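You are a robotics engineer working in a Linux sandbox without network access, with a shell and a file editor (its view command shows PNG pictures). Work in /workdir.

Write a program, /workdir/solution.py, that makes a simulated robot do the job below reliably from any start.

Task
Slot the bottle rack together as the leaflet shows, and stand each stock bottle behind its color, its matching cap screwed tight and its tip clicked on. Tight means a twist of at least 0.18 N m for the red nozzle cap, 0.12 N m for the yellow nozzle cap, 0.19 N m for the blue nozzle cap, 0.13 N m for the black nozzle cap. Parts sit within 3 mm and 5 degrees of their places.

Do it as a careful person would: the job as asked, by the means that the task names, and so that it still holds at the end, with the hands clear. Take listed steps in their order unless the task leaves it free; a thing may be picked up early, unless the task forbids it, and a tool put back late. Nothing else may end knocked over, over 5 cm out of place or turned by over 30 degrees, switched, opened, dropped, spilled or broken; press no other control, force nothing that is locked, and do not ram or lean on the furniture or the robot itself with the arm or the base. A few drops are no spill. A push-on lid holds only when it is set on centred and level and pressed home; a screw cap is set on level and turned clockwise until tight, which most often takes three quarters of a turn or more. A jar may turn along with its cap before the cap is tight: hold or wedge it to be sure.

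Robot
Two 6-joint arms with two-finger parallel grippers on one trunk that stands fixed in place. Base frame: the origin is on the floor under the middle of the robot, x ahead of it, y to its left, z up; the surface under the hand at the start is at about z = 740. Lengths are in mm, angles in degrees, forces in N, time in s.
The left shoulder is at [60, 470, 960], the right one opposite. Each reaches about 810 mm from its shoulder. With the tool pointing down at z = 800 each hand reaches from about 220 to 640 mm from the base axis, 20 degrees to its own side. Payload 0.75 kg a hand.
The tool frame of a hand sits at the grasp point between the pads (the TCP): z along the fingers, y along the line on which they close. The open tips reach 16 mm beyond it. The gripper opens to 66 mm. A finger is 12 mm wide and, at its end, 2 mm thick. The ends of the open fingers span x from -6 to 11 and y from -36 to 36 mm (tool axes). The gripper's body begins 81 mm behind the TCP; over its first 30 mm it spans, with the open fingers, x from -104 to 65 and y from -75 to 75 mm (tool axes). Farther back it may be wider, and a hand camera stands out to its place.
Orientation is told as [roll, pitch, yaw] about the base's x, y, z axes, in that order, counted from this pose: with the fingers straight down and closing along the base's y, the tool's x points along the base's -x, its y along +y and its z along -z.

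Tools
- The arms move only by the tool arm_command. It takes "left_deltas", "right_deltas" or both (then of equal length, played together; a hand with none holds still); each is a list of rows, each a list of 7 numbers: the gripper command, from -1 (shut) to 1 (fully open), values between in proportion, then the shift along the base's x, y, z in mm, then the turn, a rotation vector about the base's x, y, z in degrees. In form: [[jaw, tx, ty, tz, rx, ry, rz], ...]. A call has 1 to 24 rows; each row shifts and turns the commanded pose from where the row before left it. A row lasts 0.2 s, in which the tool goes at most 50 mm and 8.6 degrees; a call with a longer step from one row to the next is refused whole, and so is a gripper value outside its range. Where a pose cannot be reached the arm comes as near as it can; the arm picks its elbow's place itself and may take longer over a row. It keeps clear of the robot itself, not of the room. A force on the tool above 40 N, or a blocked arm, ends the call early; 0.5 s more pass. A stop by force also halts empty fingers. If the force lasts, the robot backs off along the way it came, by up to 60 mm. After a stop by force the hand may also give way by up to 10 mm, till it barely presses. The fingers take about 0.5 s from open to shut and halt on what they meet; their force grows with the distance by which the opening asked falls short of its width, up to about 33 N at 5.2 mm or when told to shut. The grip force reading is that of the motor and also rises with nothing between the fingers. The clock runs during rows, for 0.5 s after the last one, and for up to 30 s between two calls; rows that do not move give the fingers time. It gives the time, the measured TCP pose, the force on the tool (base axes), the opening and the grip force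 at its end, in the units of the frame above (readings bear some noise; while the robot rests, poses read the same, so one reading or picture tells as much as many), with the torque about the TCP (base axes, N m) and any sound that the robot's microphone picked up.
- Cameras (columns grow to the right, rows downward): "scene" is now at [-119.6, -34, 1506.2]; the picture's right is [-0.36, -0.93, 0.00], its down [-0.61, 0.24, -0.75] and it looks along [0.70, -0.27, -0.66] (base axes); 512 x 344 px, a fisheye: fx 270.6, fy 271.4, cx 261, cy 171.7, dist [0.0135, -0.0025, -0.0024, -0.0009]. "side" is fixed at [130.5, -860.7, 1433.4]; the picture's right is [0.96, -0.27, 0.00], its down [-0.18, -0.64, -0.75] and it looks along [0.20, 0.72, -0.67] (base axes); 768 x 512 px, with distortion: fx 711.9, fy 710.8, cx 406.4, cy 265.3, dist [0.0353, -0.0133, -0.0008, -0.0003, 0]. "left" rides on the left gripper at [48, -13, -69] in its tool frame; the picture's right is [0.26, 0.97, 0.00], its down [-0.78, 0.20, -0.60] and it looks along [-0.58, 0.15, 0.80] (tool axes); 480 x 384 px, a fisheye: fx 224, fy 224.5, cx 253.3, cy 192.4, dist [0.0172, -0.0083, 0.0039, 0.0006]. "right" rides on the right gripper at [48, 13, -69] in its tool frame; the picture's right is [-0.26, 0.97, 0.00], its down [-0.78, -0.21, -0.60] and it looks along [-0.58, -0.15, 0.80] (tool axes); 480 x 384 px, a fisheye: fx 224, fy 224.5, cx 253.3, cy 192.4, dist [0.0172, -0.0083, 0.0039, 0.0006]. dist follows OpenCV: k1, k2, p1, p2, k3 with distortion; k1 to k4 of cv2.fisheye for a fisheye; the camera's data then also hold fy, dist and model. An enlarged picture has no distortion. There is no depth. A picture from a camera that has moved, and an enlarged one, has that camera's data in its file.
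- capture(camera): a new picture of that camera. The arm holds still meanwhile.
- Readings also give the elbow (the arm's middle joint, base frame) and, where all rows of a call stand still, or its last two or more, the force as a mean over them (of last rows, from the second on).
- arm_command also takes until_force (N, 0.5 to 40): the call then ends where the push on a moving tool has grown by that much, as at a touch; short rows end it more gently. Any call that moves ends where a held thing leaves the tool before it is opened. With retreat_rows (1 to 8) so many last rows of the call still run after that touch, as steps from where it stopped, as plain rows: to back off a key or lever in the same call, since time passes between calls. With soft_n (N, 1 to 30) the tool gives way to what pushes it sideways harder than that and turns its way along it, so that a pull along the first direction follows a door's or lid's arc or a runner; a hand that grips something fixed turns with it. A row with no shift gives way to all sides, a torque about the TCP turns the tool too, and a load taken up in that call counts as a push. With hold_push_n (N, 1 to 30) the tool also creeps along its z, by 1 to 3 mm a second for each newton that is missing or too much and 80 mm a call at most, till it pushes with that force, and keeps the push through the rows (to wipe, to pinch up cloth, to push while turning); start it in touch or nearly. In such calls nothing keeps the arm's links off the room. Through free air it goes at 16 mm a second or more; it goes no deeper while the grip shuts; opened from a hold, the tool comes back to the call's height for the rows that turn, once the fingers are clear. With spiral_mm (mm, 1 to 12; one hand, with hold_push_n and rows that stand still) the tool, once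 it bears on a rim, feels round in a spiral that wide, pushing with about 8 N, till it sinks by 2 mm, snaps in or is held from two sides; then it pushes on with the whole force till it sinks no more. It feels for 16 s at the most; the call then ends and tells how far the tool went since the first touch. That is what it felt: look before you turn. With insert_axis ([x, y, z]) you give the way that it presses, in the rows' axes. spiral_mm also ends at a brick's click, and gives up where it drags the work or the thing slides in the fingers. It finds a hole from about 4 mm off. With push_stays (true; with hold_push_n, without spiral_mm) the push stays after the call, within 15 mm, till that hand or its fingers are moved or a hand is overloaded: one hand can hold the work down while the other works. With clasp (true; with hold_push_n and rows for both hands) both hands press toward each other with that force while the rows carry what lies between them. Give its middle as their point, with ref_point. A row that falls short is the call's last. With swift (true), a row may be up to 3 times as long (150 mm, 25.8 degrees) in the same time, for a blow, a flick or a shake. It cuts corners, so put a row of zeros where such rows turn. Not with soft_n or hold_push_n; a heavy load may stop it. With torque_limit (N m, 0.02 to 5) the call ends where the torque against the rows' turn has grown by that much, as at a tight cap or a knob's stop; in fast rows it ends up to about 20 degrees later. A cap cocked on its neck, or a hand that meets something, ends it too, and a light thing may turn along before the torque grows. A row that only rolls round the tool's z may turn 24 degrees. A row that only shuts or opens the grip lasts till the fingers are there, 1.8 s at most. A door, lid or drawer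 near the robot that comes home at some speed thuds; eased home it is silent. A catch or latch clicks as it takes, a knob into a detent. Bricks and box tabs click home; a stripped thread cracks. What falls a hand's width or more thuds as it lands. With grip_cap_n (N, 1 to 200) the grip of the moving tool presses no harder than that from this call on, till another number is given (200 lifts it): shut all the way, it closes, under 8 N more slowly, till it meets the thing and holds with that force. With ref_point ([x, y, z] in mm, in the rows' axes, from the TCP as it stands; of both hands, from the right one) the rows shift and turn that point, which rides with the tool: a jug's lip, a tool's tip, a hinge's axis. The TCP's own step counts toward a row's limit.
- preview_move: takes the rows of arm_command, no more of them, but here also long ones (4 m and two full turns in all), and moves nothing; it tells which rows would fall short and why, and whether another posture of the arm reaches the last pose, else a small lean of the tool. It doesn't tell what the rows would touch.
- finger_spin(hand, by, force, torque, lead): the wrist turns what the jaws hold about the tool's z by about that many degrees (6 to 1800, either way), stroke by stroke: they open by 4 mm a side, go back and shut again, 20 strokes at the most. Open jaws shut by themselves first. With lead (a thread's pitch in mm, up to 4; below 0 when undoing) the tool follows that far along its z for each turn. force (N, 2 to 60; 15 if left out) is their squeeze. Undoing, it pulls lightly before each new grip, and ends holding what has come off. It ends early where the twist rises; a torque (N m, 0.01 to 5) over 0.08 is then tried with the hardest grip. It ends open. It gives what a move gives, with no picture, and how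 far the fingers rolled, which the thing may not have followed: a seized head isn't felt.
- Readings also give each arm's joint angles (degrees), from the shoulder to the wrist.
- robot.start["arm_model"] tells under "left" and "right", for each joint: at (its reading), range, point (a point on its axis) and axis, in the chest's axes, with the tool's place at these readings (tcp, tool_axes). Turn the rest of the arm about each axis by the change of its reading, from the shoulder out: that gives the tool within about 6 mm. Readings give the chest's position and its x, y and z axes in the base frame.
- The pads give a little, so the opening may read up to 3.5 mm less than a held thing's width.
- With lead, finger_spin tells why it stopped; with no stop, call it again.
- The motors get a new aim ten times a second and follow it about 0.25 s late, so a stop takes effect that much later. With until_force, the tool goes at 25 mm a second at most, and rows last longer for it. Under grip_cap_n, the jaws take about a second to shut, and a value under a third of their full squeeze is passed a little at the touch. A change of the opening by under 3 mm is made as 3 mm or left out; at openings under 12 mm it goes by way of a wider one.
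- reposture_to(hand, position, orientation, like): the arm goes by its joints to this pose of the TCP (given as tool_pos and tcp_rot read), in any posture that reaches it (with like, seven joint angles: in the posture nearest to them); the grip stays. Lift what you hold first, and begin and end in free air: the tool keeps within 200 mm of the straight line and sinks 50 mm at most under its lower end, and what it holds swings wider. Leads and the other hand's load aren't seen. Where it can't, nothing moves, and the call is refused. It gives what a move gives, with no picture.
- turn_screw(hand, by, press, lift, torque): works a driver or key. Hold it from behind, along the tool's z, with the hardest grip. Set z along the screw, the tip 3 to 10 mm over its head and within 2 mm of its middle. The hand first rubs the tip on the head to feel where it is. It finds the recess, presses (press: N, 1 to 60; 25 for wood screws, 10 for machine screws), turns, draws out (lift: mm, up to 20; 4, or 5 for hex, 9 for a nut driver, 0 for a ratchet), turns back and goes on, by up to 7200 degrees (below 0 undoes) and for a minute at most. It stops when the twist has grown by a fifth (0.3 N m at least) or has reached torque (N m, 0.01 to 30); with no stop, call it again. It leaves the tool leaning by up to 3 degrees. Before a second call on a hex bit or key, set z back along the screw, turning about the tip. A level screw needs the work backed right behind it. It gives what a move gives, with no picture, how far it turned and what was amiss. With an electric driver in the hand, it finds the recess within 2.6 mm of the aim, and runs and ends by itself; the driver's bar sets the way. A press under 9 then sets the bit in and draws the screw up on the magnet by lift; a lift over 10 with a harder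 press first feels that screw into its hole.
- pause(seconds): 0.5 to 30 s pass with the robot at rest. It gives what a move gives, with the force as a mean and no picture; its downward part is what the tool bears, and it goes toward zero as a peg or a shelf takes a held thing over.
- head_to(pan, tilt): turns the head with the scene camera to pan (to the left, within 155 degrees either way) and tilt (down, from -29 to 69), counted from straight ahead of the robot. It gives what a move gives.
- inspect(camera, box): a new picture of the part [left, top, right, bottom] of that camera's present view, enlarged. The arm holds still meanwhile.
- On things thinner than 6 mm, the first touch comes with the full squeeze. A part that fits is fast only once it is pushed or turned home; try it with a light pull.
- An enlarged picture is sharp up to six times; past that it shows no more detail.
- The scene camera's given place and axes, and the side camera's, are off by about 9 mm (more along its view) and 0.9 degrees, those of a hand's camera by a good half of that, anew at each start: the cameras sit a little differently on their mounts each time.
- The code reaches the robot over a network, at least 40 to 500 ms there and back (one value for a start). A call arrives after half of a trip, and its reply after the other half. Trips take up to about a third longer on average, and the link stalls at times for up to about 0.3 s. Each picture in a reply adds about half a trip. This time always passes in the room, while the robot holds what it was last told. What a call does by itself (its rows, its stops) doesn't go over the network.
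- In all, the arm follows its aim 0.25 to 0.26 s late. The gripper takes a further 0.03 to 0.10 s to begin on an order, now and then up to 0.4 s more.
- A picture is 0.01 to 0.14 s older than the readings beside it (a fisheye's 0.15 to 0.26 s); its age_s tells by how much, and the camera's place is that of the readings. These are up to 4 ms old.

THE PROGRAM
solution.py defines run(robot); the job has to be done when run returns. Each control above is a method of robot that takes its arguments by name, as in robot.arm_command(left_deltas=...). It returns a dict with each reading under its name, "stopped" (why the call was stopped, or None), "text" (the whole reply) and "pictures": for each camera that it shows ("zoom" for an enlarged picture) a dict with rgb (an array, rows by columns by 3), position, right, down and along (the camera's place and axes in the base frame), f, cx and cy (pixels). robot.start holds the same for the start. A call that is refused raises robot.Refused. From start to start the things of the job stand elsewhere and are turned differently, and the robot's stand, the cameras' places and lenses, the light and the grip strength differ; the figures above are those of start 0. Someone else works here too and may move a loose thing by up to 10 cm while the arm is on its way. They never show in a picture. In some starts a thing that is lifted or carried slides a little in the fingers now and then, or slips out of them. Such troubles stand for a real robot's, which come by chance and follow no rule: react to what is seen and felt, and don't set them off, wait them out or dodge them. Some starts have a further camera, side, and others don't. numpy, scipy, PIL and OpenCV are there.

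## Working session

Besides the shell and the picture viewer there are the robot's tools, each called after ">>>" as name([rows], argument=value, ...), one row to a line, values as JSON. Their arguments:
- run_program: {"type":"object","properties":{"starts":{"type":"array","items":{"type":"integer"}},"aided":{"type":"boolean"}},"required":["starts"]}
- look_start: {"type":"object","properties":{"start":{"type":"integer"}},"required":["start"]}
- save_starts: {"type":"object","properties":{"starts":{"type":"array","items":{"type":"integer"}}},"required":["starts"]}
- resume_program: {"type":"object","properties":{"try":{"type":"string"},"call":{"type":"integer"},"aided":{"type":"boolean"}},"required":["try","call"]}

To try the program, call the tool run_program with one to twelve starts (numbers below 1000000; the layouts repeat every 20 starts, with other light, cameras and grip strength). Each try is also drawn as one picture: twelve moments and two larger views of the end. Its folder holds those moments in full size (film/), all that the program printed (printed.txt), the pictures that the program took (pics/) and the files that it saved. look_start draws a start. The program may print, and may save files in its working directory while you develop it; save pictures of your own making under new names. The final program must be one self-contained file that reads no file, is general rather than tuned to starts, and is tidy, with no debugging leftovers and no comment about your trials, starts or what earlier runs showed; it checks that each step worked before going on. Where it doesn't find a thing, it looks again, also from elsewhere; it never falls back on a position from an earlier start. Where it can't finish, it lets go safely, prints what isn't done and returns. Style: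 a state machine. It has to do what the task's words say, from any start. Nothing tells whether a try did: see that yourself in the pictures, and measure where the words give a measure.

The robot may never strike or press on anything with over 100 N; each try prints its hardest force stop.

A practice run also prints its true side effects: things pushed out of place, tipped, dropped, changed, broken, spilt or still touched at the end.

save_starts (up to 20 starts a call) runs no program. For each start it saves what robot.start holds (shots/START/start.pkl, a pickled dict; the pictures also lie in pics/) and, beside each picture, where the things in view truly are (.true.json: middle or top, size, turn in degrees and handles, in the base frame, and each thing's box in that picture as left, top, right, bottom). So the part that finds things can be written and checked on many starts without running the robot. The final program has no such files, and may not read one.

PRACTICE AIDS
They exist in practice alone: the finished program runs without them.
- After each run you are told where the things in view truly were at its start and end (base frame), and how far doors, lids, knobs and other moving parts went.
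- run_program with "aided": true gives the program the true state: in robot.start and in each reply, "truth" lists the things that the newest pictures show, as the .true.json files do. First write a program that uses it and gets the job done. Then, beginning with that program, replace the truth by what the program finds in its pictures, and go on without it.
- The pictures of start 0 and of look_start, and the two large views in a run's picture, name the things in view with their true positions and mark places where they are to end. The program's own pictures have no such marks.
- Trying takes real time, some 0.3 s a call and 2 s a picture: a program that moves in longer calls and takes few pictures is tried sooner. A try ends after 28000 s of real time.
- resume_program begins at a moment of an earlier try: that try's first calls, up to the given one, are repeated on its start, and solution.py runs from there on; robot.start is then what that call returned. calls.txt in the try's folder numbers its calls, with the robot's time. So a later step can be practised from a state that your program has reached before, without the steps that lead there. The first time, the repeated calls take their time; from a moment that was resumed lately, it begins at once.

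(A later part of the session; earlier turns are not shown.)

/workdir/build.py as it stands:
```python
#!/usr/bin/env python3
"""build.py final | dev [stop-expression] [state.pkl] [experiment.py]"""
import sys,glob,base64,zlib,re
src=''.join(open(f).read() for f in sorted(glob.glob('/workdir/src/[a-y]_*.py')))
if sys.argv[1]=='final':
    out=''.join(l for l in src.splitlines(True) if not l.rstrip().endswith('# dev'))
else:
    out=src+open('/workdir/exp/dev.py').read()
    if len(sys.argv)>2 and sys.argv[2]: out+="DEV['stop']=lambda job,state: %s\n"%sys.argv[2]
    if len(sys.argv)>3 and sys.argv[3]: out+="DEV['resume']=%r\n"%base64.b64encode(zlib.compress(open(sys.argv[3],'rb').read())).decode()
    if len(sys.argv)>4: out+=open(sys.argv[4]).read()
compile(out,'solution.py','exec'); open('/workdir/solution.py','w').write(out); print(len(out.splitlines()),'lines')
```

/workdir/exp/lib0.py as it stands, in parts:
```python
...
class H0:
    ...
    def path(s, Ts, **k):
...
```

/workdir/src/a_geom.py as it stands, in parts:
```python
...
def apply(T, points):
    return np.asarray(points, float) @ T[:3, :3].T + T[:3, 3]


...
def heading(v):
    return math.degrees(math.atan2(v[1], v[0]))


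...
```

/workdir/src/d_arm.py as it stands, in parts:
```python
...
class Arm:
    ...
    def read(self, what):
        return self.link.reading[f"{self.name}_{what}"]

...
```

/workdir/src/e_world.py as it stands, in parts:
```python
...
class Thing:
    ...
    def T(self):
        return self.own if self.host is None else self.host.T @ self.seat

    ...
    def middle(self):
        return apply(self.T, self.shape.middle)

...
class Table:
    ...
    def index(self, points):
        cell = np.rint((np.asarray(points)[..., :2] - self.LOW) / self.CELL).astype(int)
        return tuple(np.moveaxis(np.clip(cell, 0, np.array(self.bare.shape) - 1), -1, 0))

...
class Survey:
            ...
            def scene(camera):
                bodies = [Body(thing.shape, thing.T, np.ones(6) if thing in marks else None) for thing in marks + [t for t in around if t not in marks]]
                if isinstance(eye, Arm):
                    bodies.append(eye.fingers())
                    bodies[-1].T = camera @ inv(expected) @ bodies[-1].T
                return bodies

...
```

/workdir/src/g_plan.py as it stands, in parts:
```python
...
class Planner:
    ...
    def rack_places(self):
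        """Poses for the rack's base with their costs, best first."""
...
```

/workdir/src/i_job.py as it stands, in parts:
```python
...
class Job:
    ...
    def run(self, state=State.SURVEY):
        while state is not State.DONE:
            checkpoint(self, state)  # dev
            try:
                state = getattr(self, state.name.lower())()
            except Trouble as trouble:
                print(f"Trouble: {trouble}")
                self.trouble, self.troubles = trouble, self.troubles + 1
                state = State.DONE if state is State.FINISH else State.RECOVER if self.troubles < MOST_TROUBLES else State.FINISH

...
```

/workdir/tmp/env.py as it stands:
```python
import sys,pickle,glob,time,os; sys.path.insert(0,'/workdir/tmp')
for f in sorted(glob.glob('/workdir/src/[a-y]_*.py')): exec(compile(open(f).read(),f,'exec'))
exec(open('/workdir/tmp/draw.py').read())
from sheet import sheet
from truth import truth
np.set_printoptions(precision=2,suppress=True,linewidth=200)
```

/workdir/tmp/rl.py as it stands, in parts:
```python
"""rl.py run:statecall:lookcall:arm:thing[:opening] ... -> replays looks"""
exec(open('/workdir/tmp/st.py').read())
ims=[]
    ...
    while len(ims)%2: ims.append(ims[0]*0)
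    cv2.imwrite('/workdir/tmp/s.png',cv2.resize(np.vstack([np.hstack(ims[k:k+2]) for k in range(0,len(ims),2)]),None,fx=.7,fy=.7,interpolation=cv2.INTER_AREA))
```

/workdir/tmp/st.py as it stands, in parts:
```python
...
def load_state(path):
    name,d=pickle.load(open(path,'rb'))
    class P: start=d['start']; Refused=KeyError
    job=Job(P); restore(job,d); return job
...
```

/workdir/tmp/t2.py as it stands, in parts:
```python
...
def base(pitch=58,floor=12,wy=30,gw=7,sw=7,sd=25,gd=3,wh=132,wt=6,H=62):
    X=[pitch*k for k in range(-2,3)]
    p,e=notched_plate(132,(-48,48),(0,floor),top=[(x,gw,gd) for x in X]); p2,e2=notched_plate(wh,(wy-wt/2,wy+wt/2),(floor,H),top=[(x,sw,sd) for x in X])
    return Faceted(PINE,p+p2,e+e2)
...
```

```bash
cd /workdir && cat src/d_arm.py && sed -n 130,175p src/e_world.py
```

```text
# ---------------------------------------------------------------- arms

FULL_OPENING = 66.0
ROW_MM, ROW_DEG, ROLL_DEG, ROWS = 49.0, 8.5, 20.0, 24
GIVE = vec(0.0, 0.19, 0.23, 0.0, 0.9, 0.0)
# What the readings may be off by: six joint offsets, shift and tilt of the shoulder, the camera's seat.
ARM_DOUBT = vec(0.8, 0.7, 0.6, 2.5, 1.5, 2.5, 3, 3, 4, 0.5, 0.5, 4, 4, 4.5, 0.4, 0.4, 0.4)


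def jaw_for(opening):
    return float(np.clip(2 * opening / FULL_OPENING - 1, -1, 1))


class Trouble(Exception):
    """A step did not work out; the state machine decides what to do next."""


class Lost(Trouble):
    """A thing is not where it was thought to be."""

    def __init__(self, thing, how="is not where it was"):
        super().__init__(f"the {thing.name} {how}")
        self.thing = thing


class Awkward(Trouble):
    """The thing in the hand has to be put down and taken anew."""


class Link:
    """The robot's controls, with the newest readings and the sounds heard."""

    def __init__(self, robot):
        self.robot, self.reading, self.sounds = robot, robot.start, []

    def call(self, control, **arguments):
        try:
            reply = getattr(self.robot, control)(**arguments)
        except self.robot.Refused as refusal:
            raise Trouble(f"{control} was refused: {refusal}")
        if "left_tool_pos" in reply:
            self.reading = reply
        self.sounds.append(str(reply.get("heard") or ""))
        heard(self, control, reply)  # dev
        return reply

    def heard(self, *words):
        return any(word in sound for sound in self.sounds for word in words)


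class Arm:
    """One arm. Poses are true ones: the readings corrected by `error`, which the cameras calibrate."""

    def __init__(self, link, name):
        start = link.robot.start
        self.link, self.name = link, name
        self.chain = Chain(start["arm_model"][name], vec(*start["chest position"]))
        self.mount = inv(read_pose(start, name)) @ View(start["pictures"][name]).T
        self.cast = colour_cast(start["pictures"][name])
        self.error, self.doubt = np.zeros(len(ARM_DOUBT)), ARM_DOUBT
        self.jaw, self.width = 1.0, 0.0
        self.held = self.grip = self.first_grip = None
        self.drift, self.way = np.zeros(6), np.zeros(6)
        self.aim, self.goal = self.lead(self.q), self.q

    @property
    def q(self):
        joints = read_joints(self.link.reading, self.name)
        exact = self.chain.solve(read_pose(self.link.reading, self.name), joints)
        return exact if exact is not None and np.abs(exact - joints).max() < 2 else joints

    def read(self, what):
        return self.link.reading[f"{self.name}_{what}"]

    def footing(self, error):
        return nudged(np.eye(4), np.r_[error[6:11], 0], self.chain.shoulder)

    def tool(self, q=None, error=None):
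        error = self.error if error is None else error
        return self.footing(error) @ self.chain.forward((self.q if q is None else q) + error[:6])

    def eye(self, error=None):
        """The camera in the tool's frame."""
        return nudged(self.mount, (self.error if error is None else error)[11:], self.mount[:3, 3])

    def camera(self, view, error=None):
        return self.tool(error=error) @ self.eye(error)

    def solve(self, T, near=None):
        q = self.chain.solve(inv(self.footing(self.error)) @ T, near)
        return None if q is None else q - self.error[:6]

    def lead(self, q, way=0.0):
        """The aim that brings the soft joints, moving that way, to the angles q against their sag and friction."""
        elbow, wrist, _ = self.chain.frames(q)
        reach, fore = (np.linalg.norm((wrist - joint)[:2]) / 1000 for joint in (self.chain.shoulder, elbow))
        return q + self.drift + vec(0, -2.45 * reach, -2.27 * fore, 0, 0, 0) + way * vec(0.2, 1.56 * reach, 0.41, 0.08, 0.1, 0.27)

    def strain(self, q, slack=0.0):
        """A cost that grows toward the joints' limits, a stretched elbow and a straight wrist."""
        if q is None:
            return math.inf
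        bend = q[2] - self.chain.crook
        if min(bend - 16, 160 - q[2], 66 - q[1], 135 - abs(q[3]), abs(q[4]) - 14, q[4] + 100, 120 - q[4], 165 - abs(q[5])) < -slack:
            return math.inf
        return (0.5 * (max(0, 42 - bend) + max(0, q[2] - 140) + max(0, 35 - abs(q[4])) + max(0, q[4] - 108))
                + 0.08 * abs(q[3]) + 0.02 * abs(q[5]))

    def rows(self, aims):
        rows = []
        for first, last in zip([self.aim] + aims, aims):
            only_rolls = np.abs(last - first)[:5].max() < 1e-6
            n = int(np.abs(last - first).max() / (ROLL_DEG if only_rolls else ROW_DEG)) + 1
            while True:
                poses = [self.chain.forward(first + (last - first) * k / n) for k in range(n + 1)]
                steps = np.array([deviation(b, a) for a, b in zip(poses, poses[1:])])
                if only_rolls or (np.linalg.norm(steps.reshape(-1, 2, 3), axis=2) < (ROW_MM, ROW_DEG)).all():
                    break
                n += 1
            rows += [[float(self.jaw), *step] for step in steps.tolist()]
        return rows

    def send(self, aims, **options):
        """Plays the joint aims."""
        rows = self.rows(aims)
        calls = math.ceil(len(rows) / ROWS)
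        for k in range(calls):
            part = rows[k * len(rows) // calls:(k + 1) * len(rows) // calls]
            stopped = self.link.call("arm_command", **{self.name + "_deltas": part}, **options)["stopped"]
            if stopped:
                self.aim, self.goal, self.way = self.q, self.q, np.zeros(6)
                raise Trouble(f"the {self.name} arm was stopped: {stopped}")
        self.aim = aims[-1]

    def follow(self, path, touching=False, **options):
        """Goes through the joint angles of the path, leading each joint by its sag and friction."""
        aims, aim, last, way = [], self.aim, self.goal if touching else self.q, self.way
        for q in path:
            moves = np.abs(q - last) > 0.03
            way = np.where(moves, np.sign(q - last), way)
            aim = np.where(moves, self.lead(q, way), aim)
            last = np.where(moves, q, last)
            aims.append(aim)
        before = self.q
        old = self.aim  # dev
        self.send(aims, **options)
        moved(self, before, old, aims, path, way, touching)  # dev
        self.way, self.goal = way, last
        if not touching:
            driven = np.abs(last - before) > 0.03
            self.drift = self.drift + 0.25 * driven * np.clip(last - self.q, -1, 1)

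    def line(self, start, end, near, pace=40.0):
        """Joint angles along a straight line, in steps of at most `pace`; None where the arm can't."""
        swing = rotvec(end[:3, :3] @ start[:3, :3].T)
        ahead = [unit(T[:3, 1] * (1, 1, 0) + 1e-9) for T in (start, end)]
        short = wrap(heading(ahead[1]) - heading(ahead[0])) if np.linalg.norm(swing) > 30 else 0.0
        for about_z in (short, short - math.copysign(360, short)):
            tilt = rotvec(rot_z(-about_z) @ end[:3, :3] @ start[:3, :3].T)
            shift = end[:3, 3] - start[:3, 3]
            n = int(max(np.linalg.norm(shift) / pace, (abs(about_z) + np.linalg.norm(tilt)) / 8.0)) + 1
            path, q = [], near
            for share in np.arange(1, n + 1) / n:
                T = pose(start[:3, 3] + shift * share, rot_z(about_z * share) @ turn(tilt * share) @ start[:3, :3])
                before, q = q, self.solve(T, q)
                if q is None or np.abs(q - before).max() > 40 or abs(q[5]) > 173:
                    break
                path.append(q)
            else:
                return path
        return None

    def route(self, poses, pace=40.0, near=None):
        near = self.q if near is None else near
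        path, start = [], self.tool(near)
        for end in poses:
            leg = self.line(start, end, near, pace)
            if leg is None:
                return None
            path, start, near = path + leg, end, leg[-1]
        return path

    def move(self, *poses, pace=40.0, touching=False, **options):
        """Straight lines through the poses; in touch with something, from the last goal on."""
        path = self.route(poses, pace, self.goal if touching else None)
        if path is None:
            raise Trouble(f"the {self.name} arm can't get to {poses[-1][:3, 3].round()}")
        self.follow(path + path[-1:], touching, **options)

    def bearing(self, q, force):
        """The aim with which the tool, held up at q, bears straight down with that force."""
        torque = np.degrees(self.chain.jacobian(q)[2]) * -force / 1000
        way = np.where(np.abs(GIVE * torque) > 0.1, np.sign(torque), self.way)
        return self.lead(q, way) + GIVE * torque

    def relax(self):
        """Stops pressing on whatever the tool touches."""
        self.send([self.lead(self.q)] * 2)
        self.goal, self.way = self.q, np.zeros(6)

    def settle(self, T, within=0.5, point=(0, 0, 0), tries=6):
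        """Corrects until `point` of the tool is that near its place, seen from above. Returns the miss."""
        lags = 0
        for attempt in range(tries + 1):
            now = self.tool()
            miss = apply(T, point) - apply(now, point)
            lags = lags + 1 if miss[2] < -3 else 0
            if lags == 4:
                raise Trouble(f"the {self.name} hand is held up by something")
            twist = rotvec(T[:3, :3] @ now[:3, :3].T)
            if attempt == tries or (np.hypot(*miss[:2]) < within and abs(miss[2]) < 1 + 2 * within
                                    and np.abs(twist).max() < 0.3 + within):
                return miss
            J = self.chain.jacobian(self.q)
            J[:3] += np.radians(np.cross(J[3:].T, now[:3, :3] @ vec(*point))).T
            weight = vec(1, 1, 0.3, 0.6, 0.6, 1.0)
            stiff = vec(1.5, 2.0, 1.5, 0.3, 0.3, 0.3) * (np.linalg.norm(miss) < 2.5)
            A = np.vstack([J * weight[:, None], np.diag(stiff)])
            step = np.linalg.lstsq(A, np.r_[np.r_[miss, twist] * weight, np.zeros(6)], rcond=None)[0]
            self.follow([self.q + step])

    def set_opening(self, opening, **options):
        self.jaw = jaw_for(opening)
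        self.send([self.aim], **options)

    def repost(self, T, like=None):
        """Goes to T by the joints, which also tells exactly where the arm aims."""
        self.drift = np.zeros(6)
        aim = self.lead(self.solve(T, like))
        target = self.chain.forward(aim)
        self.link.call("reposture_to", hand=self.name, position=target[:3, 3].tolist(),
                       orientation=pose_angles(target).tolist(), like=np.insert(aim, 2, 0.0).tolist())
        self.aim, self.goal, self.way = aim, self.q, np.zeros(6)

    @property
    def grips(self):
        """Whether the shut fingers are as far apart as what they should hold is wide."""
        return -4 < self.read("opening") - self.width < 2

    @property
    def load(self):
        """The pose of the thing in the hand."""
        return self.tool() @ self.grip

    def picture(self):
        return View(self.link.call("capture", camera=self.name)["pictures"][self.name], self.cast)

    def fingers(self):
        return Body(fingers_shape(round(max(self.read("opening"), 0.5)), 1.0), self.tool(), rides=True)


class Head:
    """The scene camera."""

    def __init__(self, link):
        self.link, self.cast = link, colour_cast(link.robot.start["pictures"]["scene"])
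        self.error, self.doubt = np.zeros(6), vec(6, 6, 10, 0.7, 0.7, 0.7)

    def camera(self, view, error=None):
        return view.T @ nudged(np.eye(4), self.error if error is None else error, np.zeros(3))

    def panorama(self, low, high, tilt=52.0, focal=850.0, tile=(170, 114)):
        """Enlarged pictures of the table between two corners, joined into one view."""
        self.link.call("head_to", pan=5.0, tilt=tilt)
        whole = View(self.link.call("capture", camera="scene")["pictures"]["scene"])
        corners = np.array([(x, y, z) for x in np.linspace(low[0], high[0], 5) for y in np.linspace(low[1], high[1], 5)
                            for z in (TABLE_TOP, TABLE_TOP + 120)])
        local = apply(inv(whole.T), corners)
        uv = np.clip(whole.project(local), 0, (whole.width, whole.height))
        flat = local[:, :2] / local[:, 2:] * focal
        origin, size = flat.min(0), np.ptp(flat, axis=0).astype(int)
        rays = np.dstack([*np.meshgrid(*[(origin[k] + np.arange(size[k])) / focal for k in (0, 1)]), np.ones(size[::-1])])
        rgb, depth = np.zeros((*size[::-1], 3), np.uint8), np.zeros(size[::-1], np.float32)
        counts = np.ceil(np.ptp(uv, axis=0) / (0.9 * np.array(tile))).astype(int)
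        for cell in np.ndindex(*counts):
            middle = uv.min(0) + np.ptp(uv, axis=0) * (np.array(cell) + 0.5) / counts
            corner = np.clip(middle - np.array(tile) / 2, 0, vec(whole.width, whole.height) - tile).astype(int)
            part = self.link.call("inspect", camera="scene", box=[*corner.tolist(), *(corner + tile).tolist()])
            part = View(part["pictures"]["zoom"])
            at = part.project(rays @ (whole.T[:3, :3].T @ part.T[:3, :3])).astype(np.float32)
            inside = np.minimum(at, (part.width - 1, part.height - 1) - at).min(-1)
            tones, usual = cv2.remap(part.rgb, at[..., 0], at[..., 1], cv2.INTER_CUBIC), whole.sample(whole.tones, whole.project(rays[::4, ::4]))
            fair = (inside[::4, ::4] > 0) & (np.maximum(usual.max(-1), tones[::4, ::4].max(-1)) < 240) & (usual.min(-1) > 40)
            gain = np.median(usual[fair].sum(-1) / (tones[::4, ::4][fair].sum(-1) + 1)) if fair.sum() > 100 else 1.0
            rgb[inside > depth] = np.minimum(tones[inside > depth] * gain, 255)
            depth = np.maximum(depth, inside)
        right, down, along = whole.T[:3, :3].T
        return View({"rgb": rgb, "position": whole.T[:3, 3], "right": right, "down": down, "along": along,
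                     "f": focal, "cx": -origin[0], "cy": -origin[1]}, self.cast)
        cell = np.rint((np.asarray(points)[..., :2] - self.LOW) / self.CELL).astype(int)
        return tuple(np.moveaxis(np.clip(cell, 0, np.array(self.bare.shape) - 1), -1, 0))

    def room(self, points):
        """How far the bare top reaches around the points."""
        return self.space[self.index(points)]

    def floor(self, points):
        return np.where(self.bare[self.index(points)], TABLE_TOP, MAT_TOP)

    def before_leaflet(self, points):
        far = self.far[self.index(points)[1]]
        return np.where(far < self.HIGH[0] - 20, far + 0.25 * (points[..., 2] - TABLE_TOP) - points[..., 0], 1e3)


def spots_around(centre, reach, thing):
    """A grid of places for a thing's middle; `reach` is a radius or half the sides of a box."""
    step = spot_stride(thing.shape)
    half = np.ones(2) * reach
    offsets = np.dstack(np.meshgrid(*[np.arange(-h, h + step, step) for h in half])).reshape(-1, 2)
    if np.isscalar(reach):
        offsets = offsets[np.linalg.norm(offsets, axis=1) <= reach]
    return np.asarray(centre[:2]) + offsets


def find(view, camera, thing, spots, others, rests=None, count=1, hidden=None):
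    """The best poses for the thing on the spots, each with a verdict from 0 to 1."""
    hidden = hidden_by(view, camera, others) if hidden is None else hidden
    found = []
    for rest in rests or thing.rests():
        for T in candidates(view, camera, thing.shape, rest, spots, hidden, 2 * count + 4):
            body = Body(thing.shape, T, vec(6, 6, 0.5, 0.3, 0.3, 8))
            refine([view], camera, [body] + others, None, (8, 5, 3, 2.5))
            points, materials, weights = stencil(thing.shape, body.T, camera[:3, 3])
            uv = view.project(apply(inv(camera), points))
            open_to_view = view.shows(uv, 0) & (view.sample(hidden.astype(np.float32), uv[None]).ravel() < 0.5)
            inside = open_to_view & (weights > 0)
            colour = view.odds_at(uv[open_to_view], materials[open_to_view]) @ weights[open_to_view] / max(weights[inside].sum(), 0.5)
            if body.seen >= 8:
                found.append((math.sqrt(max(colour, 0) * body.agreement * body.seen / (body.seen + 3)), levelled(body.T, T)))
    best = []
    for verdict, T in sorted(found, key=lambda item: -item[0]):
        if all(np.linalg.norm(apply(T, thing.shape.middle) - apply(U, thing.shape.middle)) > 25 for _, U in best):
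            best.append((verdict, T))
    return best[:count]
```

```bash
cd /workdir && cat exp/dev.py && cat tmp/st.py && ls runs | tr '\n' ' ' | cut -c1-1500
```

```text
import pickle, time, io, base64, zlib, traceback
np.set_printoptions(precision=2, suppress=True, linewidth=220)
DEV = dict(calls=0, n=0, clock=0, log=None, resume=None, stop=None, sounds=[])
def note(*a):
    if DEV['log'] is None: DEV['log'] = open('log.txt', 'w')
    print('[%d %.0f]' % (DEV['calls'], DEV['clock']), *a, file=DEV['log'], flush=True)
def heard(link, control, reply):
    DEV['calls'] += 1; DEV['clock'] = reply.get('clock', DEV['clock'])
    DEV['truth'] = reply.get('truth') or DEV.get('truth')
    extra = {k: v for k, v in reply.items() if not k.startswith(('left', 'right', 'chest', 'head', 'clock', 'text', 'pictures', 'truth', 'stops so far')) and v}
    if extra: note('   REPLY', control, extra)
    lines = [l for l in reply.get('text', '').split('\n') if any(w in l.lower() for w in ('click', 'thud', 'crack', 'sound', 'heard', 'short'))]
    if lines: note('   TEXT', lines)
def dev_overlay(view, camera, bodies, k=2):
    im = cv2.resize(view.rgb[:, :, ::-1], None, fx=k, fy=k, interpolation=cv2.INTER_CUBIC)
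    for i, b in enumerate(bodies):
        if b.spread is None: continue
        e = visible_edges(view, camera, bodies, i)
        if not len(e['local']): continue
        uv = view.project(apply(inv(camera) @ b.T, e['local']))
        sc, pl = edge_evidence(view, uv, e, 3); ok = ((sc > 0.1) & (abs(pl) < 1.5)).any(1)
        for (u, v), o in zip((uv + .5) * k - .5, ok): cv2.circle(im, (int(round(u)), int(round(v))), 1, (0, 255, 0) if o else (255, 0, 255), -1)
    return im
def seen(scene, arm, view, best, expected, chain, fits):
    camera, bodies, free, slid = best
    s = ' | '.join('%s %.2f/%d %s' % (t.name, b.agreement, b.seen, deviation(expected @ inv(camera) @ b.T, t.T).round(1)) for t, b in zip(chain, free))
    if arm.held: s += ' | HELD %.2f/%d %s' % (free[-1].agreement, free[-1].seen, deviation(arm.eye() @ inv(camera) @ free[-1].T, arm.first_grip).round(1)) + ' SLID' * slid
    note('  look', s, [round(matched(f[2])) for f in fits])
    cv2.imwrite('o%04d.jpg' % DEV['calls'], dev_overlay(view, camera, bodies), [cv2.IMWRITE_JPEG_QUALITY, 85])
def truths():
    t = DEV.get('truth') or []
    return t.get('things', t) if isinstance(t, dict) else t
def compare(scene, arm, chain):
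    """held thing's middle relative to the host: estimate minus truth, in the rack's axes"""
    if not (truths() and arm.held and chain): return
    def true(thing, at):
        c = [vec(*x['centre']) for x in truths() if x.get('centre') and thing.kind in x['name'].split() and (not thing.colour or thing.colour in x['name'])]
        c = [p for p in c if np.linalg.norm(p - at) < 25]
        return min(c, key=lambda p: np.linalg.norm(p - at)) if c else None
    a, b = apply(arm.load, arm.held.shape.middle), chain[-1].middle
    A, B = true(arm.held, a), true(chain[-1], b)
    if A is not None and B is not None:
        first = apply(arm.tool() @ arm.first_grip, arm.held.shape.middle)
        note('  BIAS', arm.held.kind, (((a - b) - (A - B)) @ scene.base.T[:3, :3]).round(1), (((first - b) - (A - B)) @ scene.base.T[:3, :3]).round(1))
def audit(job, colour):
    t = {x['name']: x for x in truths()}
    b, r = t.get('bottle rack base'), t.get(colour + ' stock bottle')
    if b and r:
        B = job.scene.base.T; yaw = b['yaw'] + 180 * round(wrap(heading(B[:3, 0]) - b['yaw']) / 180)
        note('  TRUE', colour, ((vec(*r['centre']) - b['centre']) @ rot_z(yaw) - (CELLS[colour], 0, 34)).round(1))
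def moved(arm, before, old, aims, path, way, touching):
    with open('moves.pkl', 'ab') as f: pickle.dump((DEV['calls'], arm.name, arm.held and arm.held.kind, touching, before, old, np.array(aims), path[-1], arm.q, arm.drift.copy(), way), f)
def plain(job):
    T = job.scene.things; ix = lambda t: None if t is None else T.index(t)
    things = [dict(own=t.own, resting=t.resting, host=ix(t.host), seat=t.seat, last_seen=t.last_seen, fast=t.fast) for t in T]
    arms = [dict({k: v for k, v in a.__dict__.items() if k not in ('link', 'chain', 'held', 'fitting')}, held=ix(a.held)) for a in job.hands.arms]
    tb = job.scene.table
    return dict(things=things, arms=arms, head=(job.head.error, job.head.cast), table=tb and (np.packbits(tb.bare), tb.bare.shape, tb.far), part=ix(job.part),
                arm=job.arm and job.arm.name, step=job.step and (job.step.title, [ix(p) for p in job.step.parts], ix(job.step.host), job.step.seat),
                tries=dict(job.tries), doubtful=[ix(t) for t in job.doubtful], calls=DEV['calls'], start=DEV['start'])
def restore(job, d):
    T = job.scene.things; th = lambda i: None if i is None else T[i]
    for t, s in zip(T, d['things']):
        t.__dict__.update(s); t.host = th(s['host'])
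        if t.host: t.host.riders.append(t)
    for a, s in zip(job.hands.arms, d['arms']): a.__dict__.update(s); a.held = th(s['held']); a.first_grip = s.get('first_grip', s.get('grip'))
    job.head.error, job.head.cast = d['head']
    if d['table']:
        tb = job.scene.table = Table.__new__(Table); bits, shape, tb.far = d['table']
        tb.bare = np.unpackbits(bits)[:shape[0] * shape[1]].reshape(shape) > 0
        tb.space = tb.CELL * (cv2.distanceTransform(np.pad(tb.bare, 1).astype(np.uint8), cv2.DIST_L2, 5)[1:-1, 1:-1] - 0.5)
    job.part = th(d['part']); job.arm = d['arm'] and getattr(job.hands, d['arm']); job.tries.update(d.get('tries', {'surveyed': 1})); job.doubtful = {T[i] for i in d['doubtful']}
    if d['step']: job.step = Step(d['step'][0], [T[i] for i in d['step'][1]], th(d['step'][2]), pose((0, 0, TIGHT_CAP)) if d['step'][3] is None else d['step'][3])
    DEV['calls'] = d['calls']
class Enough(Exception): pass
def checkpoint(job, state):
    note('STATE', state.name, job.step.title if job.step and state.name != 'CHOOSE' else '', job.trouble if state.name == 'RECOVER' else '')
    if state.name != 'RECOVER': pickle.dump((state.name, plain(job)), open('state_%04d.pkl' % DEV['calls'], 'wb'))
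    if DEV['stop'] and DEV['stop'](job, state): raise Enough
def slim(start):
    out = {k: v for k, v in start.items() if k not in ('truth', 'pictures', 'text')}
    out['pictures'] = {k: dict(p, rgb=p['rgb'][::8, ::8].copy()) for k, p in start['pictures'].items() if k != 'side'}
    return out
def develop(robot):
    state = State.SURVEY
    if DEV['resume']:
        class Proxy:
            def __getattr__(s, k): return getattr(robot, k)
        here = np.r_[robot.start['left_tool_pos'], robot.start['right_tool_pos']]
        name, d = pickle.loads(zlib.decompress(base64.b64decode(DEV['resume'])))
        p = Proxy(); p.start = DEV['start'] = d['start']; job = Job(p); job.link.reading = robot.start; restore(job, d); state = State[name]
    else:
        DEV['start'] = slim(robot.start); job = Job(robot)
    try: experiment(job, state) if 'experiment' in globals() else job.run(state)
    except Enough: pass
    except Exception: note(traceback.format_exc()); print(traceback.format_exc()[-600:])
    note('END')
exec(open('/workdir/tmp/env.py').read())
exec(open('/workdir/exp/dev.py').read())
def note(*a): print(*a)
def seen(*a): pass
def load_state(path):
    name,d=pickle.load(open(path,'rb'))
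    class P: start=d['start']; Refused=KeyError
    job=Job(P); restore(job,d); return job
def picture_of(run,n,cam):
    import json
    f=[g for g in glob.glob('/workdir/runs/%s/pics/*_%s.json'%(run,cam)) if int(os.path.basename(g).split('_')[0])==n][0]
    d=json.load(open(f)); d['rgb']=cv2.imread(f[:-4]+'png')[:,:,::-1]; return d
def run_pictures(run):
    """call number -> picture"""
    import json
    calls=[l.split() for l in open('/workdir/runs/%s/calls.txt'%run)]
    shots=[int(c[0]) for c in calls if c[3] in('capture','inspect')]
    files=sorted([g for g in glob.glob('/workdir/runs/%s/pics/*.json'%run) if not os.path.basename(g).startswith('000') and 'true' not in g],key=lambda g:int(os.path.basename(g).split('_')[0]))
    return dict(zip(shots[-len(files):],files))
def read_picture(f):
    import json
    d=json.load(open(f)); d['rgb']=cv2.imread(f[:-4]+'png')[:,:,::-1]; return d
def place_arm(job,arm,view,opening=66):
    T=view.T@inv(arm.mount); q=arm.chain.solve(T)
    job.link.reading=dict(job.link.reading); r=job.link.reading
    r[arm.name+'_tool_pos']=T[:3,3]; r[arm.name+'_tcp_rot']=pose_angles(T); r[arm.name+'_joint angles']=np.insert(q,2,0); r[arm.name+'_opening']=opening
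002_start6 003_start6 004_start6 005_start6 006_start26 006_start6 007_start6 008_start6 009_start0 009_start13 009_start3 010_start0 010_start13 010_start3 011_start14 011_start4 011_start8 011_start9 012_start9 013_start13 013_start15 013_start9 014_start0 014_start13 014_start14 014_start15 014_start9 015_start11 015_start13 015_start20 016_start100 016_start102 016_start103 016_start105 016_start108 016_start110 016_start112 016_start114 016_start117 016_start119 017_start112 017_start121 017_start126 017_start129 017_start133 017_start135 018_start121 019_start121 020_start121 021_start121 022_start121 023_start121 024_start140 024_start142 024_start145 024_start147 024_start151 024_start156 025_start161 025_start163 025_start164 025_start166 025_start168 025_start169 025_start171 025_start173 025_start174 025_start176 025_start178 025_start179 026_start179 027_start179 028_start161 028_start171 028_start173 028_start174 028_start176 028_start179 
```

```bash
cd /workdir && cat tmp/lg.sh; for r in 163 164 169; do echo "== $r"; grep -E "STATE RECOVER|rack " runs/025_start$r/log.txt | cut -c1-170 | awk '!s[substr($0,index($0,"]"))]++' | head -14; done; ls runs/025_start164 | grep -v '^o0' | tr '\n' ' '
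```

```text
#!/bin/bash
# lg.sh run from to [width]
awk -F'[][ ]' -v a=$2 -v b=$3 '$2>=a && $2<=b' /workdir/runs/$1/log.txt | grep -v "REPLY [a-z_]* {.stops so far.: .[^:]*}" | cut -c1-${4:-200}
== 163
[36 84] rack left [370. 120. 740.] 172.5 4.846880507088823 64.53600538656677 221.6263100507624
[228 346] STATE RECOVER slot in divider 4 the notches of the divider do not meet
[526 721] STATE TAKE stand the red bottle in the rack 
[537 744] STATE FIT stand the red bottle in the rack 
[555 769] STATE CHECK stand the red bottle in the rack 
[556 769] STATE TAKE stand the yellow bottle in the rack 
[565 784] STATE FIT stand the yellow bottle in the rack 
[583 808] STATE CHECK stand the yellow bottle in the rack 
[584 808] STATE TAKE stand the blue bottle in the rack 
[596 826] STATE FIT stand the blue bottle in the rack 
[614 851] STATE CHECK stand the blue bottle in the rack 
[615 851] STATE TAKE stand the black bottle in the rack 
[625 869] STATE FIT stand the black bottle in the rack 
[641 894] STATE CHECK stand the black bottle in the rack 
== 164
[36 84] rack left [260. -10. 740.] -157.50000000000003 7.974185251504673 236.46056742259222 755.1912678394883
[53 110] STATE RECOVER slot in divider 1 the base is not where it was
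== 169
[36 90] rack left [370. 120. 740.] 172.5 3.1865595513648897 63.22576667494668 180.3607604422848
[180 290] STATE RECOVER slot in divider 3 the notches of the divider do not meet
[450 652] STATE TAKE stand the red bottle in the rack 
[467 681] STATE FIT stand the red bottle in the rack 
[482 703] STATE CHECK stand the red bottle in the rack 
[483 703] STATE TAKE stand the yellow bottle in the rack 
[497 732] STATE FIT stand the yellow bottle in the rack 
[509 751] STATE CHECK stand the yellow bottle in the rack 
[510 751] STATE TAKE stand the blue bottle in the rack 
[526 779] STATE FIT stand the blue bottle in the rack 
[543 804] STATE CHECK stand the blue bottle in the rack 
[544 804] STATE TAKE stand the black bottle in the rack 
[554 823] STATE FIT stand the black bottle in the rack 
[572 850] STATE CHECK stand the black bottle in the rack 
calls.txt film film.png log.txt moves.pkl pics printed.txt solution.py state_0000.pkl state_0036.pkl state_0056.pkl state_0098.pkl 
```

```bash
cd /workdir && sed -n 1,60p src/b_shapes.py | head -90; grep -n "def tool_rotation" -A6 src/a_geom.py; grep -n "^TIP\|^CAP\|^BOTTLE" -A4 src/b_shapes.py | tail -32; grep -n "def hand_beads" -A22 src/b_shapes.py
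```

```text
# ---------------------------------------------------------------- solid models

PINE, WALNUT, RED, YELLOW, BLUE, BLACK, WHITE, TABLE, OPEN, SHEEN, MOTLEY = range(11)
COLORS = {"red": RED, "yellow": YELLOW, "blue": BLUE, "black": BLACK}


class Faceted:
    """A union of convex pieces, with the straight edges that a camera can follow. `blocks` are boxes
    that enclose it; `labels` are (left, right, bottom, top, material) on its face toward -y."""

    def __init__(self, material, pieces, edges, blocks=(), labels=(), step=2.0):
        self.material, self.blocks, self.labels = material, np.array(blocks, float), labels
        width = max(len(piece) for piece in pieces)
        self.planes = np.array([list(piece) + [piece[0]] * (width - len(piece)) for piece in pieces], np.float32)
        points, tangents = [], []
        for a, b in edges:
            a, b = vec(*a), vec(*b)
            n = max(1, int(np.linalg.norm(b - a) / step))
            points += [a + (b - a) * (i + 0.5) / n for i in range(n)]
            tangents += [(b - a) / n] * n
        self.points, self.tangents = np.array(points), np.array(tangents)
        corners = np.array(edges, float).reshape(-1, 3)
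        self.middle = (corners.min(0) + corners.max(0)) / 2
        self.radius = np.linalg.norm(corners - self.middle, axis=1).max() + 2

    def outline(self, eye):
        return self.points, self.tangents

    def cast(self, eye, rays):
        """Distance to the first hit, and its material and normal."""
        normals = self.planes[..., :3]
        slope = (rays.astype(np.float32) @ normals.reshape(-1, 3).T).reshape(len(rays), *normals.shape[:2])
        slope[np.abs(slope) < 1e-7] = 1e-7
        t = (self.planes[..., 3] - normals @ eye).astype(np.float32) / slope
        entries = np.where(slope < 0, t, -np.inf)
        enter = entries.max(2)
        leave = np.where(slope > 0, t, np.inf).min(2)
        enter = np.where((enter < leave) & (enter > 0), enter, np.inf)
        rows, piece = np.arange(len(rays)), enter.argmin(1)
        depth, normal = enter[rows, piece], normals[piece, entries[rows, piece].argmax(1)]
        material = np.full(len(rays), self.material)
        x, _, z = (eye + rays * np.minimum(depth, 1e4)[:, None]).T
        for left, right, bottom, top, paint in self.labels:
            material[(normal[:, 1] < -0.9) & (left < x) & (x < right) & (bottom < z) & (z < top)] = paint
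        if self.labels:
            material[(normal[:, 1] < -0.9) & (rays[:, 1] < 0.3)] = SHEEN
        return depth, material, normal

    def gap(self, points):
        """How far the points lie outside."""
        return box_gap(np.maximum(self.blocks[:, :1] - points, points - self.blocks[:, 1:]))


def box_gap(excess):
    return (np.linalg.norm(np.maximum(excess, 0), axis=-1) + np.minimum(excess.max(-1), 0)).min(0)


def box_planes(low, high):
80:def tool_rotation(yaw, lean=0.0):
81-    """Fingers down, leaning by `lean` toward the heading `yaw`; the camera trails that heading."""
82-    return rot_z(yaw) @ rot_y(-lean) @ DOWN
83-
84-
85-class Chain:
86-    """Kinematics of one arm: waist, shoulder, elbow and a spherical wrist."""
243:BOTTLE = {name: bottle_shape(c) for name, c in COLORS.items()}
244:CAP = {name: cap_shape(c) for name, c in COLORS.items()}
245:TIP = {name: tip_shape(c) for name, c in COLORS.items()}
178:def hand_beads(opening):
179-    """Balls (x, y, z, radius) that fill the fingers, the gripper's body and the camera, in the tool's frame."""
180-    beads = []
181-    for back in (1, 6, 11, 17, 24, 32, 41, 51, 62):
182-        r = 0.6 + 0.15 * back
183-        across = np.linspace(-1 - 0.343 * back + r, 8.9 + 0.216 * back - r, 3)
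184-        beads += [(x, side * (opening / 2 + 0.09 * back + r), FINGER_END - back, r) for x in across for side in (-1, 1)]
185-    knuckles = ((8, -34), (22, -48), (0, -52), (-14, -54), (16, -68), (-14, -70))
186-    beads += [(x, side * (opening / 2 + 16), z, 12) for x, z in knuckles for side in (-1, 1)]
187-    beads += [(x, y, -88, 13) for x in (-14, 14) for y in np.linspace(-64, 64, 8)]
188-    beads += [(x, y, z, 16) for x, z in ((-52, -122), (-74, -118), (-95, -114)) for y in (-10, 10)]
189-    beads += [(x, 0, z, 14) for x, z in ((-35, -97), (-60, -97), (-90, -95))]
190-    beads += [(54, y, -77, 13) for y in (-15, 0, 15)]
191-    return np.array(beads + [(0, 0, z, 40) for z in (-120, -160, -200)], float)
192-
193-
194-FINGER_END, FINGER_MIDDLE = 16.0, 4.0
195-PITCH, SLOT, HALF_SPAN = 57.0, 6.8, 28.5
196-FLOOR_TOP, GROOVE_FLOOR, RACK_TOP = 12.0, 9.0, 62.0
197-STATIONS = [PITCH * k for k in range(-2, 3)]
198-CELLS = {name: PITCH * (k - 1.5) for k, name in enumerate(COLORS)}
199-DIVIDER_HEIGHT, RAIL_HEIGHT, BOTTLE_HEIGHT, CAP_HEIGHT, TIP_HEIGHT = 53.0, 50.0, 106.0, 33.5, 18.7
200-
```

```bash
cd /workdir && export OMP_NUM_THREADS=1 OPENBLAS_NUM_THREADS=1 && ./build.py dev && cat > tmp/tm.py <<'E'
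exec(open('/workdir/tmp/st.py').read())
import sys
ims=[]
for run in sys.argv[1:]:
    f=sorted(glob.glob('/workdir/runs/%s/state_*.pkl'%run))[1]
    job=load_state(f); tb=job.scene.table
    im=np.dstack([tb.bare*160+40]*3).astype(np.uint8)
    for t in job.scene.known:
        i,j=tb.index(apply(t.T,t.shape.points)); im[i,j]=(0,0,255)
    i=np.clip(((tb.far-150)/3).astype(int),0,len(im)-1); im[i,np.arange(len(i))]=(0,255,0)
    ims.append(cv2.resize(im[::-1,::-1],None,fx=1.5,fy=1.5,interpolation=cv2.INTER_NEAREST))
    print(run,job.scene.base.T[:3,3].round(),round(heading(job.scene.base.T[:3,0])))
cv2.imwrite('/workdir/tmp/s.png',np.vstack(ims))
E
python tmp/tm.py 025_start164 025_start163; ls runs/025_start164/pics | head -30 | tr '\n' ' '; ls shots/4 shots/4/pics
```

```text
2636 lines
025_start164 [519.  90. 740.] 152
025_start163 [333.  18. 740.] -142
000_left.json 000_left.png 000_right.json 000_right.png 000_scene.json 000_scene.png 000_side.json 000_side.png 005_scene.json 005_scene.png 006_zoom.json 006_zoom.png 007_zoom.json 007_zoom.png 008_zoom.json 008_zoom.png 009_zoom.json 009_zoom.png 010_zoom.json 010_zoom.png 011_zoom.json 011_zoom.png 014_right.json 014_right.png 017_right.json 017_right.png 019_right.json 019_right.png 022_right.json 022_right.png shots/4:
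pics
start.pkl

shots/4/pics:
000_left.json
000_left.png
000_left.true.json
000_right.json
000_right.png
000_right.true.json
000_scene.json
000_scene.png
000_scene.true.json
000_side.json
000_side.png
000_side.true.json
```

View /workdir/tmp/s.png

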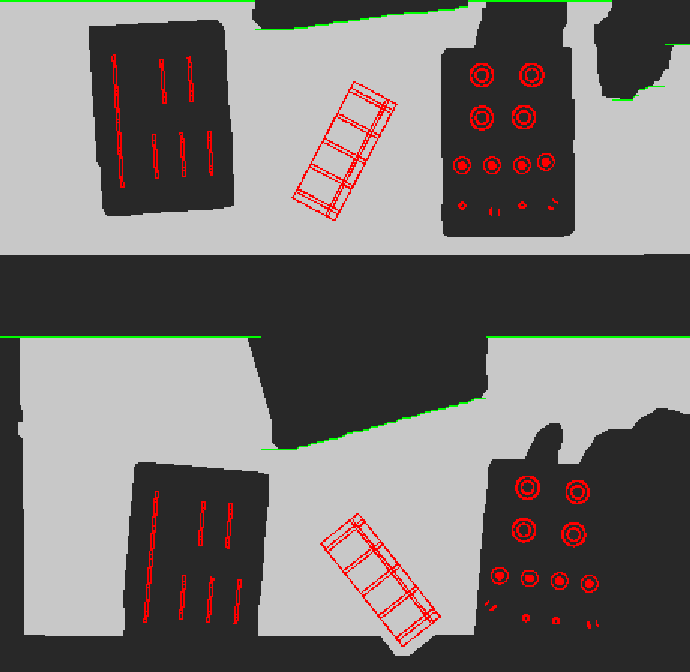

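```bash
cd /workdir && export OMP_NUM_THREADS=1 OPENBLAS_NUM_THREADS=1 && cat > tmp/lay.py <<'E'
exec(open('/workdir/tmp/st.py').read())
LAY={}
for run in sorted(glob.glob('/workdir/runs/0[12]*')):
    n=int(run.split('start')[1]); fs=sorted(glob.glob(run+'/state_*.pkl'))
    if int(os.path.basename(run)[:3]) in (16,17,24,25) and len(fs)>1: LAY[n%20]=fs[1]
E
cat > tmp/t1.py <<'E'
exec(open('/workdir/tmp/lay.py').read())
for k in sorted(LAY):
    job=load_state(LAY[k]); tb=job.scene.table
    front=150+3*np.median(tb.bare[:,180:280].argmax(0))
    c,T=job.planner.rack_places()[0]
    print(k,LAY[k].split('/')[3],'front',front,'far',tb.far[[180,230,280]].round(),'cost %.0f'%c,T[:2,3],round(heading(T[:3,0])),'base',job.scene.base.T[:2,3].round(),'tips x',[round(t.middle[0]) for t in job.scene.tips.values() if t.known], 'bottle',max(round(np.linalg.norm((t.middle-job.hands.right.chain.shoulder)[:2])) for t in job.scene.bottles.values() if t.known))
E
python tmp/t1.py
```

```text
0 024_start140 front 228.0 far [624. 612. 819.] cost 73 [370.  80.] 180 base [400. -31.] tips x [262, 256, 250, 230] bottle 483
1 025_start161 front 228.0 far [666. 657. 651.] cost 72 [380. 110.] 172 base [473.  49.] tips x [325, 322, 315, 310] bottle 584
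2 024_start142 front 261.0 far [819. 738. 729.] cost 136 [400. 140.] 150 base [441. 160.] tips x [356, 352, 345, 338] bottle 644
3 025_start163 front 222.0 far [663. 621. 594.] cost 60 [370. 120.] 172 base [333.  18.] tips x [245, 251, 257, 281] bottle 497
4 025_start164 front 312.0 far [795. 777. 762.] cost 231 [260. -10.] -158 base [519.  90.] tips x [411, 410, 397, 409] bottle 674
5 024_start145 front 261.0 far [741. 723. 711.] cost 136 [400. 140.] 150 base [472. 174.] tips x [342, 325, 346, 348] bottle 660
6 025_start166 front 228.0 far [672. 681. 690.] cost 72 [380. 110.] 172 base [376. 113.] tips x [313, 314, 295, 317] bottle 619
7 024_start147 front 225.0 far [651. 696. 741.] cost 67 [370. 120.] 172 base [395. 170.] tips x [289, 290, 291, 291] bottle 584
8 025_start168 front 264.0 far [780. 744. 714.] cost 185 [400. 100.] 172 base [522.  26.] tips x [365, 359, 354, 349] bottle 592
9 025_start169 front 222.0 far [819. 621. 612.] cost 61 [370. 120.] 172 base [379. 164.] tips x [238, 241, 244, 248] bottle 580
11 025_start171 front 222.0 far [624. 606. 594.] cost 61 [370. 120.] 172 base [430.  50.] tips x [267, 259, 279, 245] bottle 530
12 017_start112 front 225.0 far [654. 693. 819.] cost 66 [370. 120.] 172 base [457.  68.] tips x [289, 288, 288, 288] bottle 569
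13 025_start173 front 222.0 far [600. 603. 819.] cost 63 [370. 110.] 172 base [344. -11.] tips x [255, 253, 268, 249] bottle 507
14 025_start174 front 228.0 far [612. 615. 621.] cost 72 [380. 110.] 172 base [373. 278.] tips x [267, 261, 255, 249] bottle 588
15 017_start135 front 222.0 far [657. 639. 618.] cost 60 [370. 120.] 172 base [339. 205.] tips x [244, 248, 252, 256] bottle 525
16 025_start176 front 222.0 far [696. 678. 660.] cost 60 [370. 120.] 172 base [424. 157.] tips x [328, 309, 321, 309] bottle 618
18 025_start178 front 225.0 far [678. 666. 819.] cost 66 [370. 120.] 172 base [469.  67.] tips x [324, 309, 302, 296] bottle 564
19 025_start179 front 231.0 far [681. 693. 705.] cost 73 [380. 110.] 172 base [483. 160.] tips x [284, 295, 287, 288] bottle 574
```

```bash
cd /workdir && for r in runs/01[5-9]* runs/02*; do n=$(grep -c "STATE TAKE" $r/log.txt 2>/dev/null); s=$(grep -hE "slipped|not where|was stopped" $r/printed.txt | sort | uniq -c | sed 's/Trouble: //; s/^ *//' | cut -c1-110 | tr '\n' ';'); [ -n "$s" ] && echo "$(basename $r) takes=$n $s"; done | cut -c1-420
```

```text
017_start112 takes=8 2 the rail is not where it was;
017_start121 takes=20 1 the rail is not where it was;5 the red tip is not where it was;7 the yellow tip is not where it was;
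017_start126 takes=8 2 the rail is not where it was;
017_start129 takes=7 1 the rail is not where it was;
017_start135 takes=16 1 the black bottle is not where it was;1 the rail is not where it was;
022_start121 takes=0 1     raise Trouble(f"the {self.name} arm was stopped: {stopped}");1 <run_path>.the left arm was stopped: stopped in row 3 (left hand): the held thing left the tool; the command;
024_start140 takes=21 1 The black tip has slipped from the fingers.;1 the black tip is not where it was;1 the right arm was stopped: stopped in row 1 (right hand): the force on the tool passed its limit at 44 N (th;1 the right arm was stopped: stopped in row 1 (right hand): the held thing left the tool; the commanded pose i;
024_start142 takes=22 1 The black tip has slipped from the fingers.;1 the black cap is not where it was;4 the black tip is not where it was;1 the left arm was stopped: stopped in row 3 (left hand): the force on the tool passed its limit at 40 N (the ;1 the yellow cap is not where it was;
024_start145 takes=22 1 the black cap is not where it was;1 the blue cap is not where it was;
024_start147 takes=21 3 the black bottle is not where it was;1 the yellow cap is not where it was;
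024_start151 takes=10 8 the black bottle is not where it was;
024_start156 takes=14 8 the red bottle is not where it was;
025_start164 takes=0 1 the base is not where it was;
025_start168 takes=19 1 the yellow bottle is not where it was;
025_start173 takes=7 1 The divider has slipped from the fingers.;1 the left arm was stopped: stopped in row 3 (left hand): the held thing left the tool; the commanded pose is ;
027_start179 takes=0 2 the base is not where it was;
```

```bash
cd /workdir && grep -n "STATE" runs/025_start169/log.txt | grep -i "black tip" | cut -c1-150 | head -30
```

```text
761:[1070 1591] STATE EXAMINE click the black tip on 
764:[1073 1596] STATE TAKE click the black tip on 
769:[1082 1607] STATE FIT click the black tip on 
795:[1124 1659] STATE RECOVER click the black tip on the black tip does not go into its place
796:[1126 1662] STATE FIT click the black tip on 
822:[1167 1711] STATE RECOVER click the black tip on the black tip does not go into its place
823:[1169 1714] STATE FIT click the black tip on 
849:[1207 1761] STATE RECOVER click the black tip on the black tip does not go into its place
850:[1209 1764] STATE PUT_ASIDE click the black tip on 
854:[1218 1776] STATE TAKE click the black tip on 
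859:[1230 1789] STATE FIT click the black tip on 
885:[1269 1841] STATE RECOVER click the black tip on the black tip does not go into its place
886:[1271 1844] STATE FIT click the black tip on 
911:[1305 1887] STATE RECOVER click the black tip on the black tip does not click on
912:[1307 1890] STATE FIT click the black tip on 
924:[1324 1911] STATE RECOVER click the black tip on the black tip does not click on
925:[1326 1914] STATE PUT_ASIDE click the black tip on 
929:[1335 1925] STATE FINISH click the black tip on 
```

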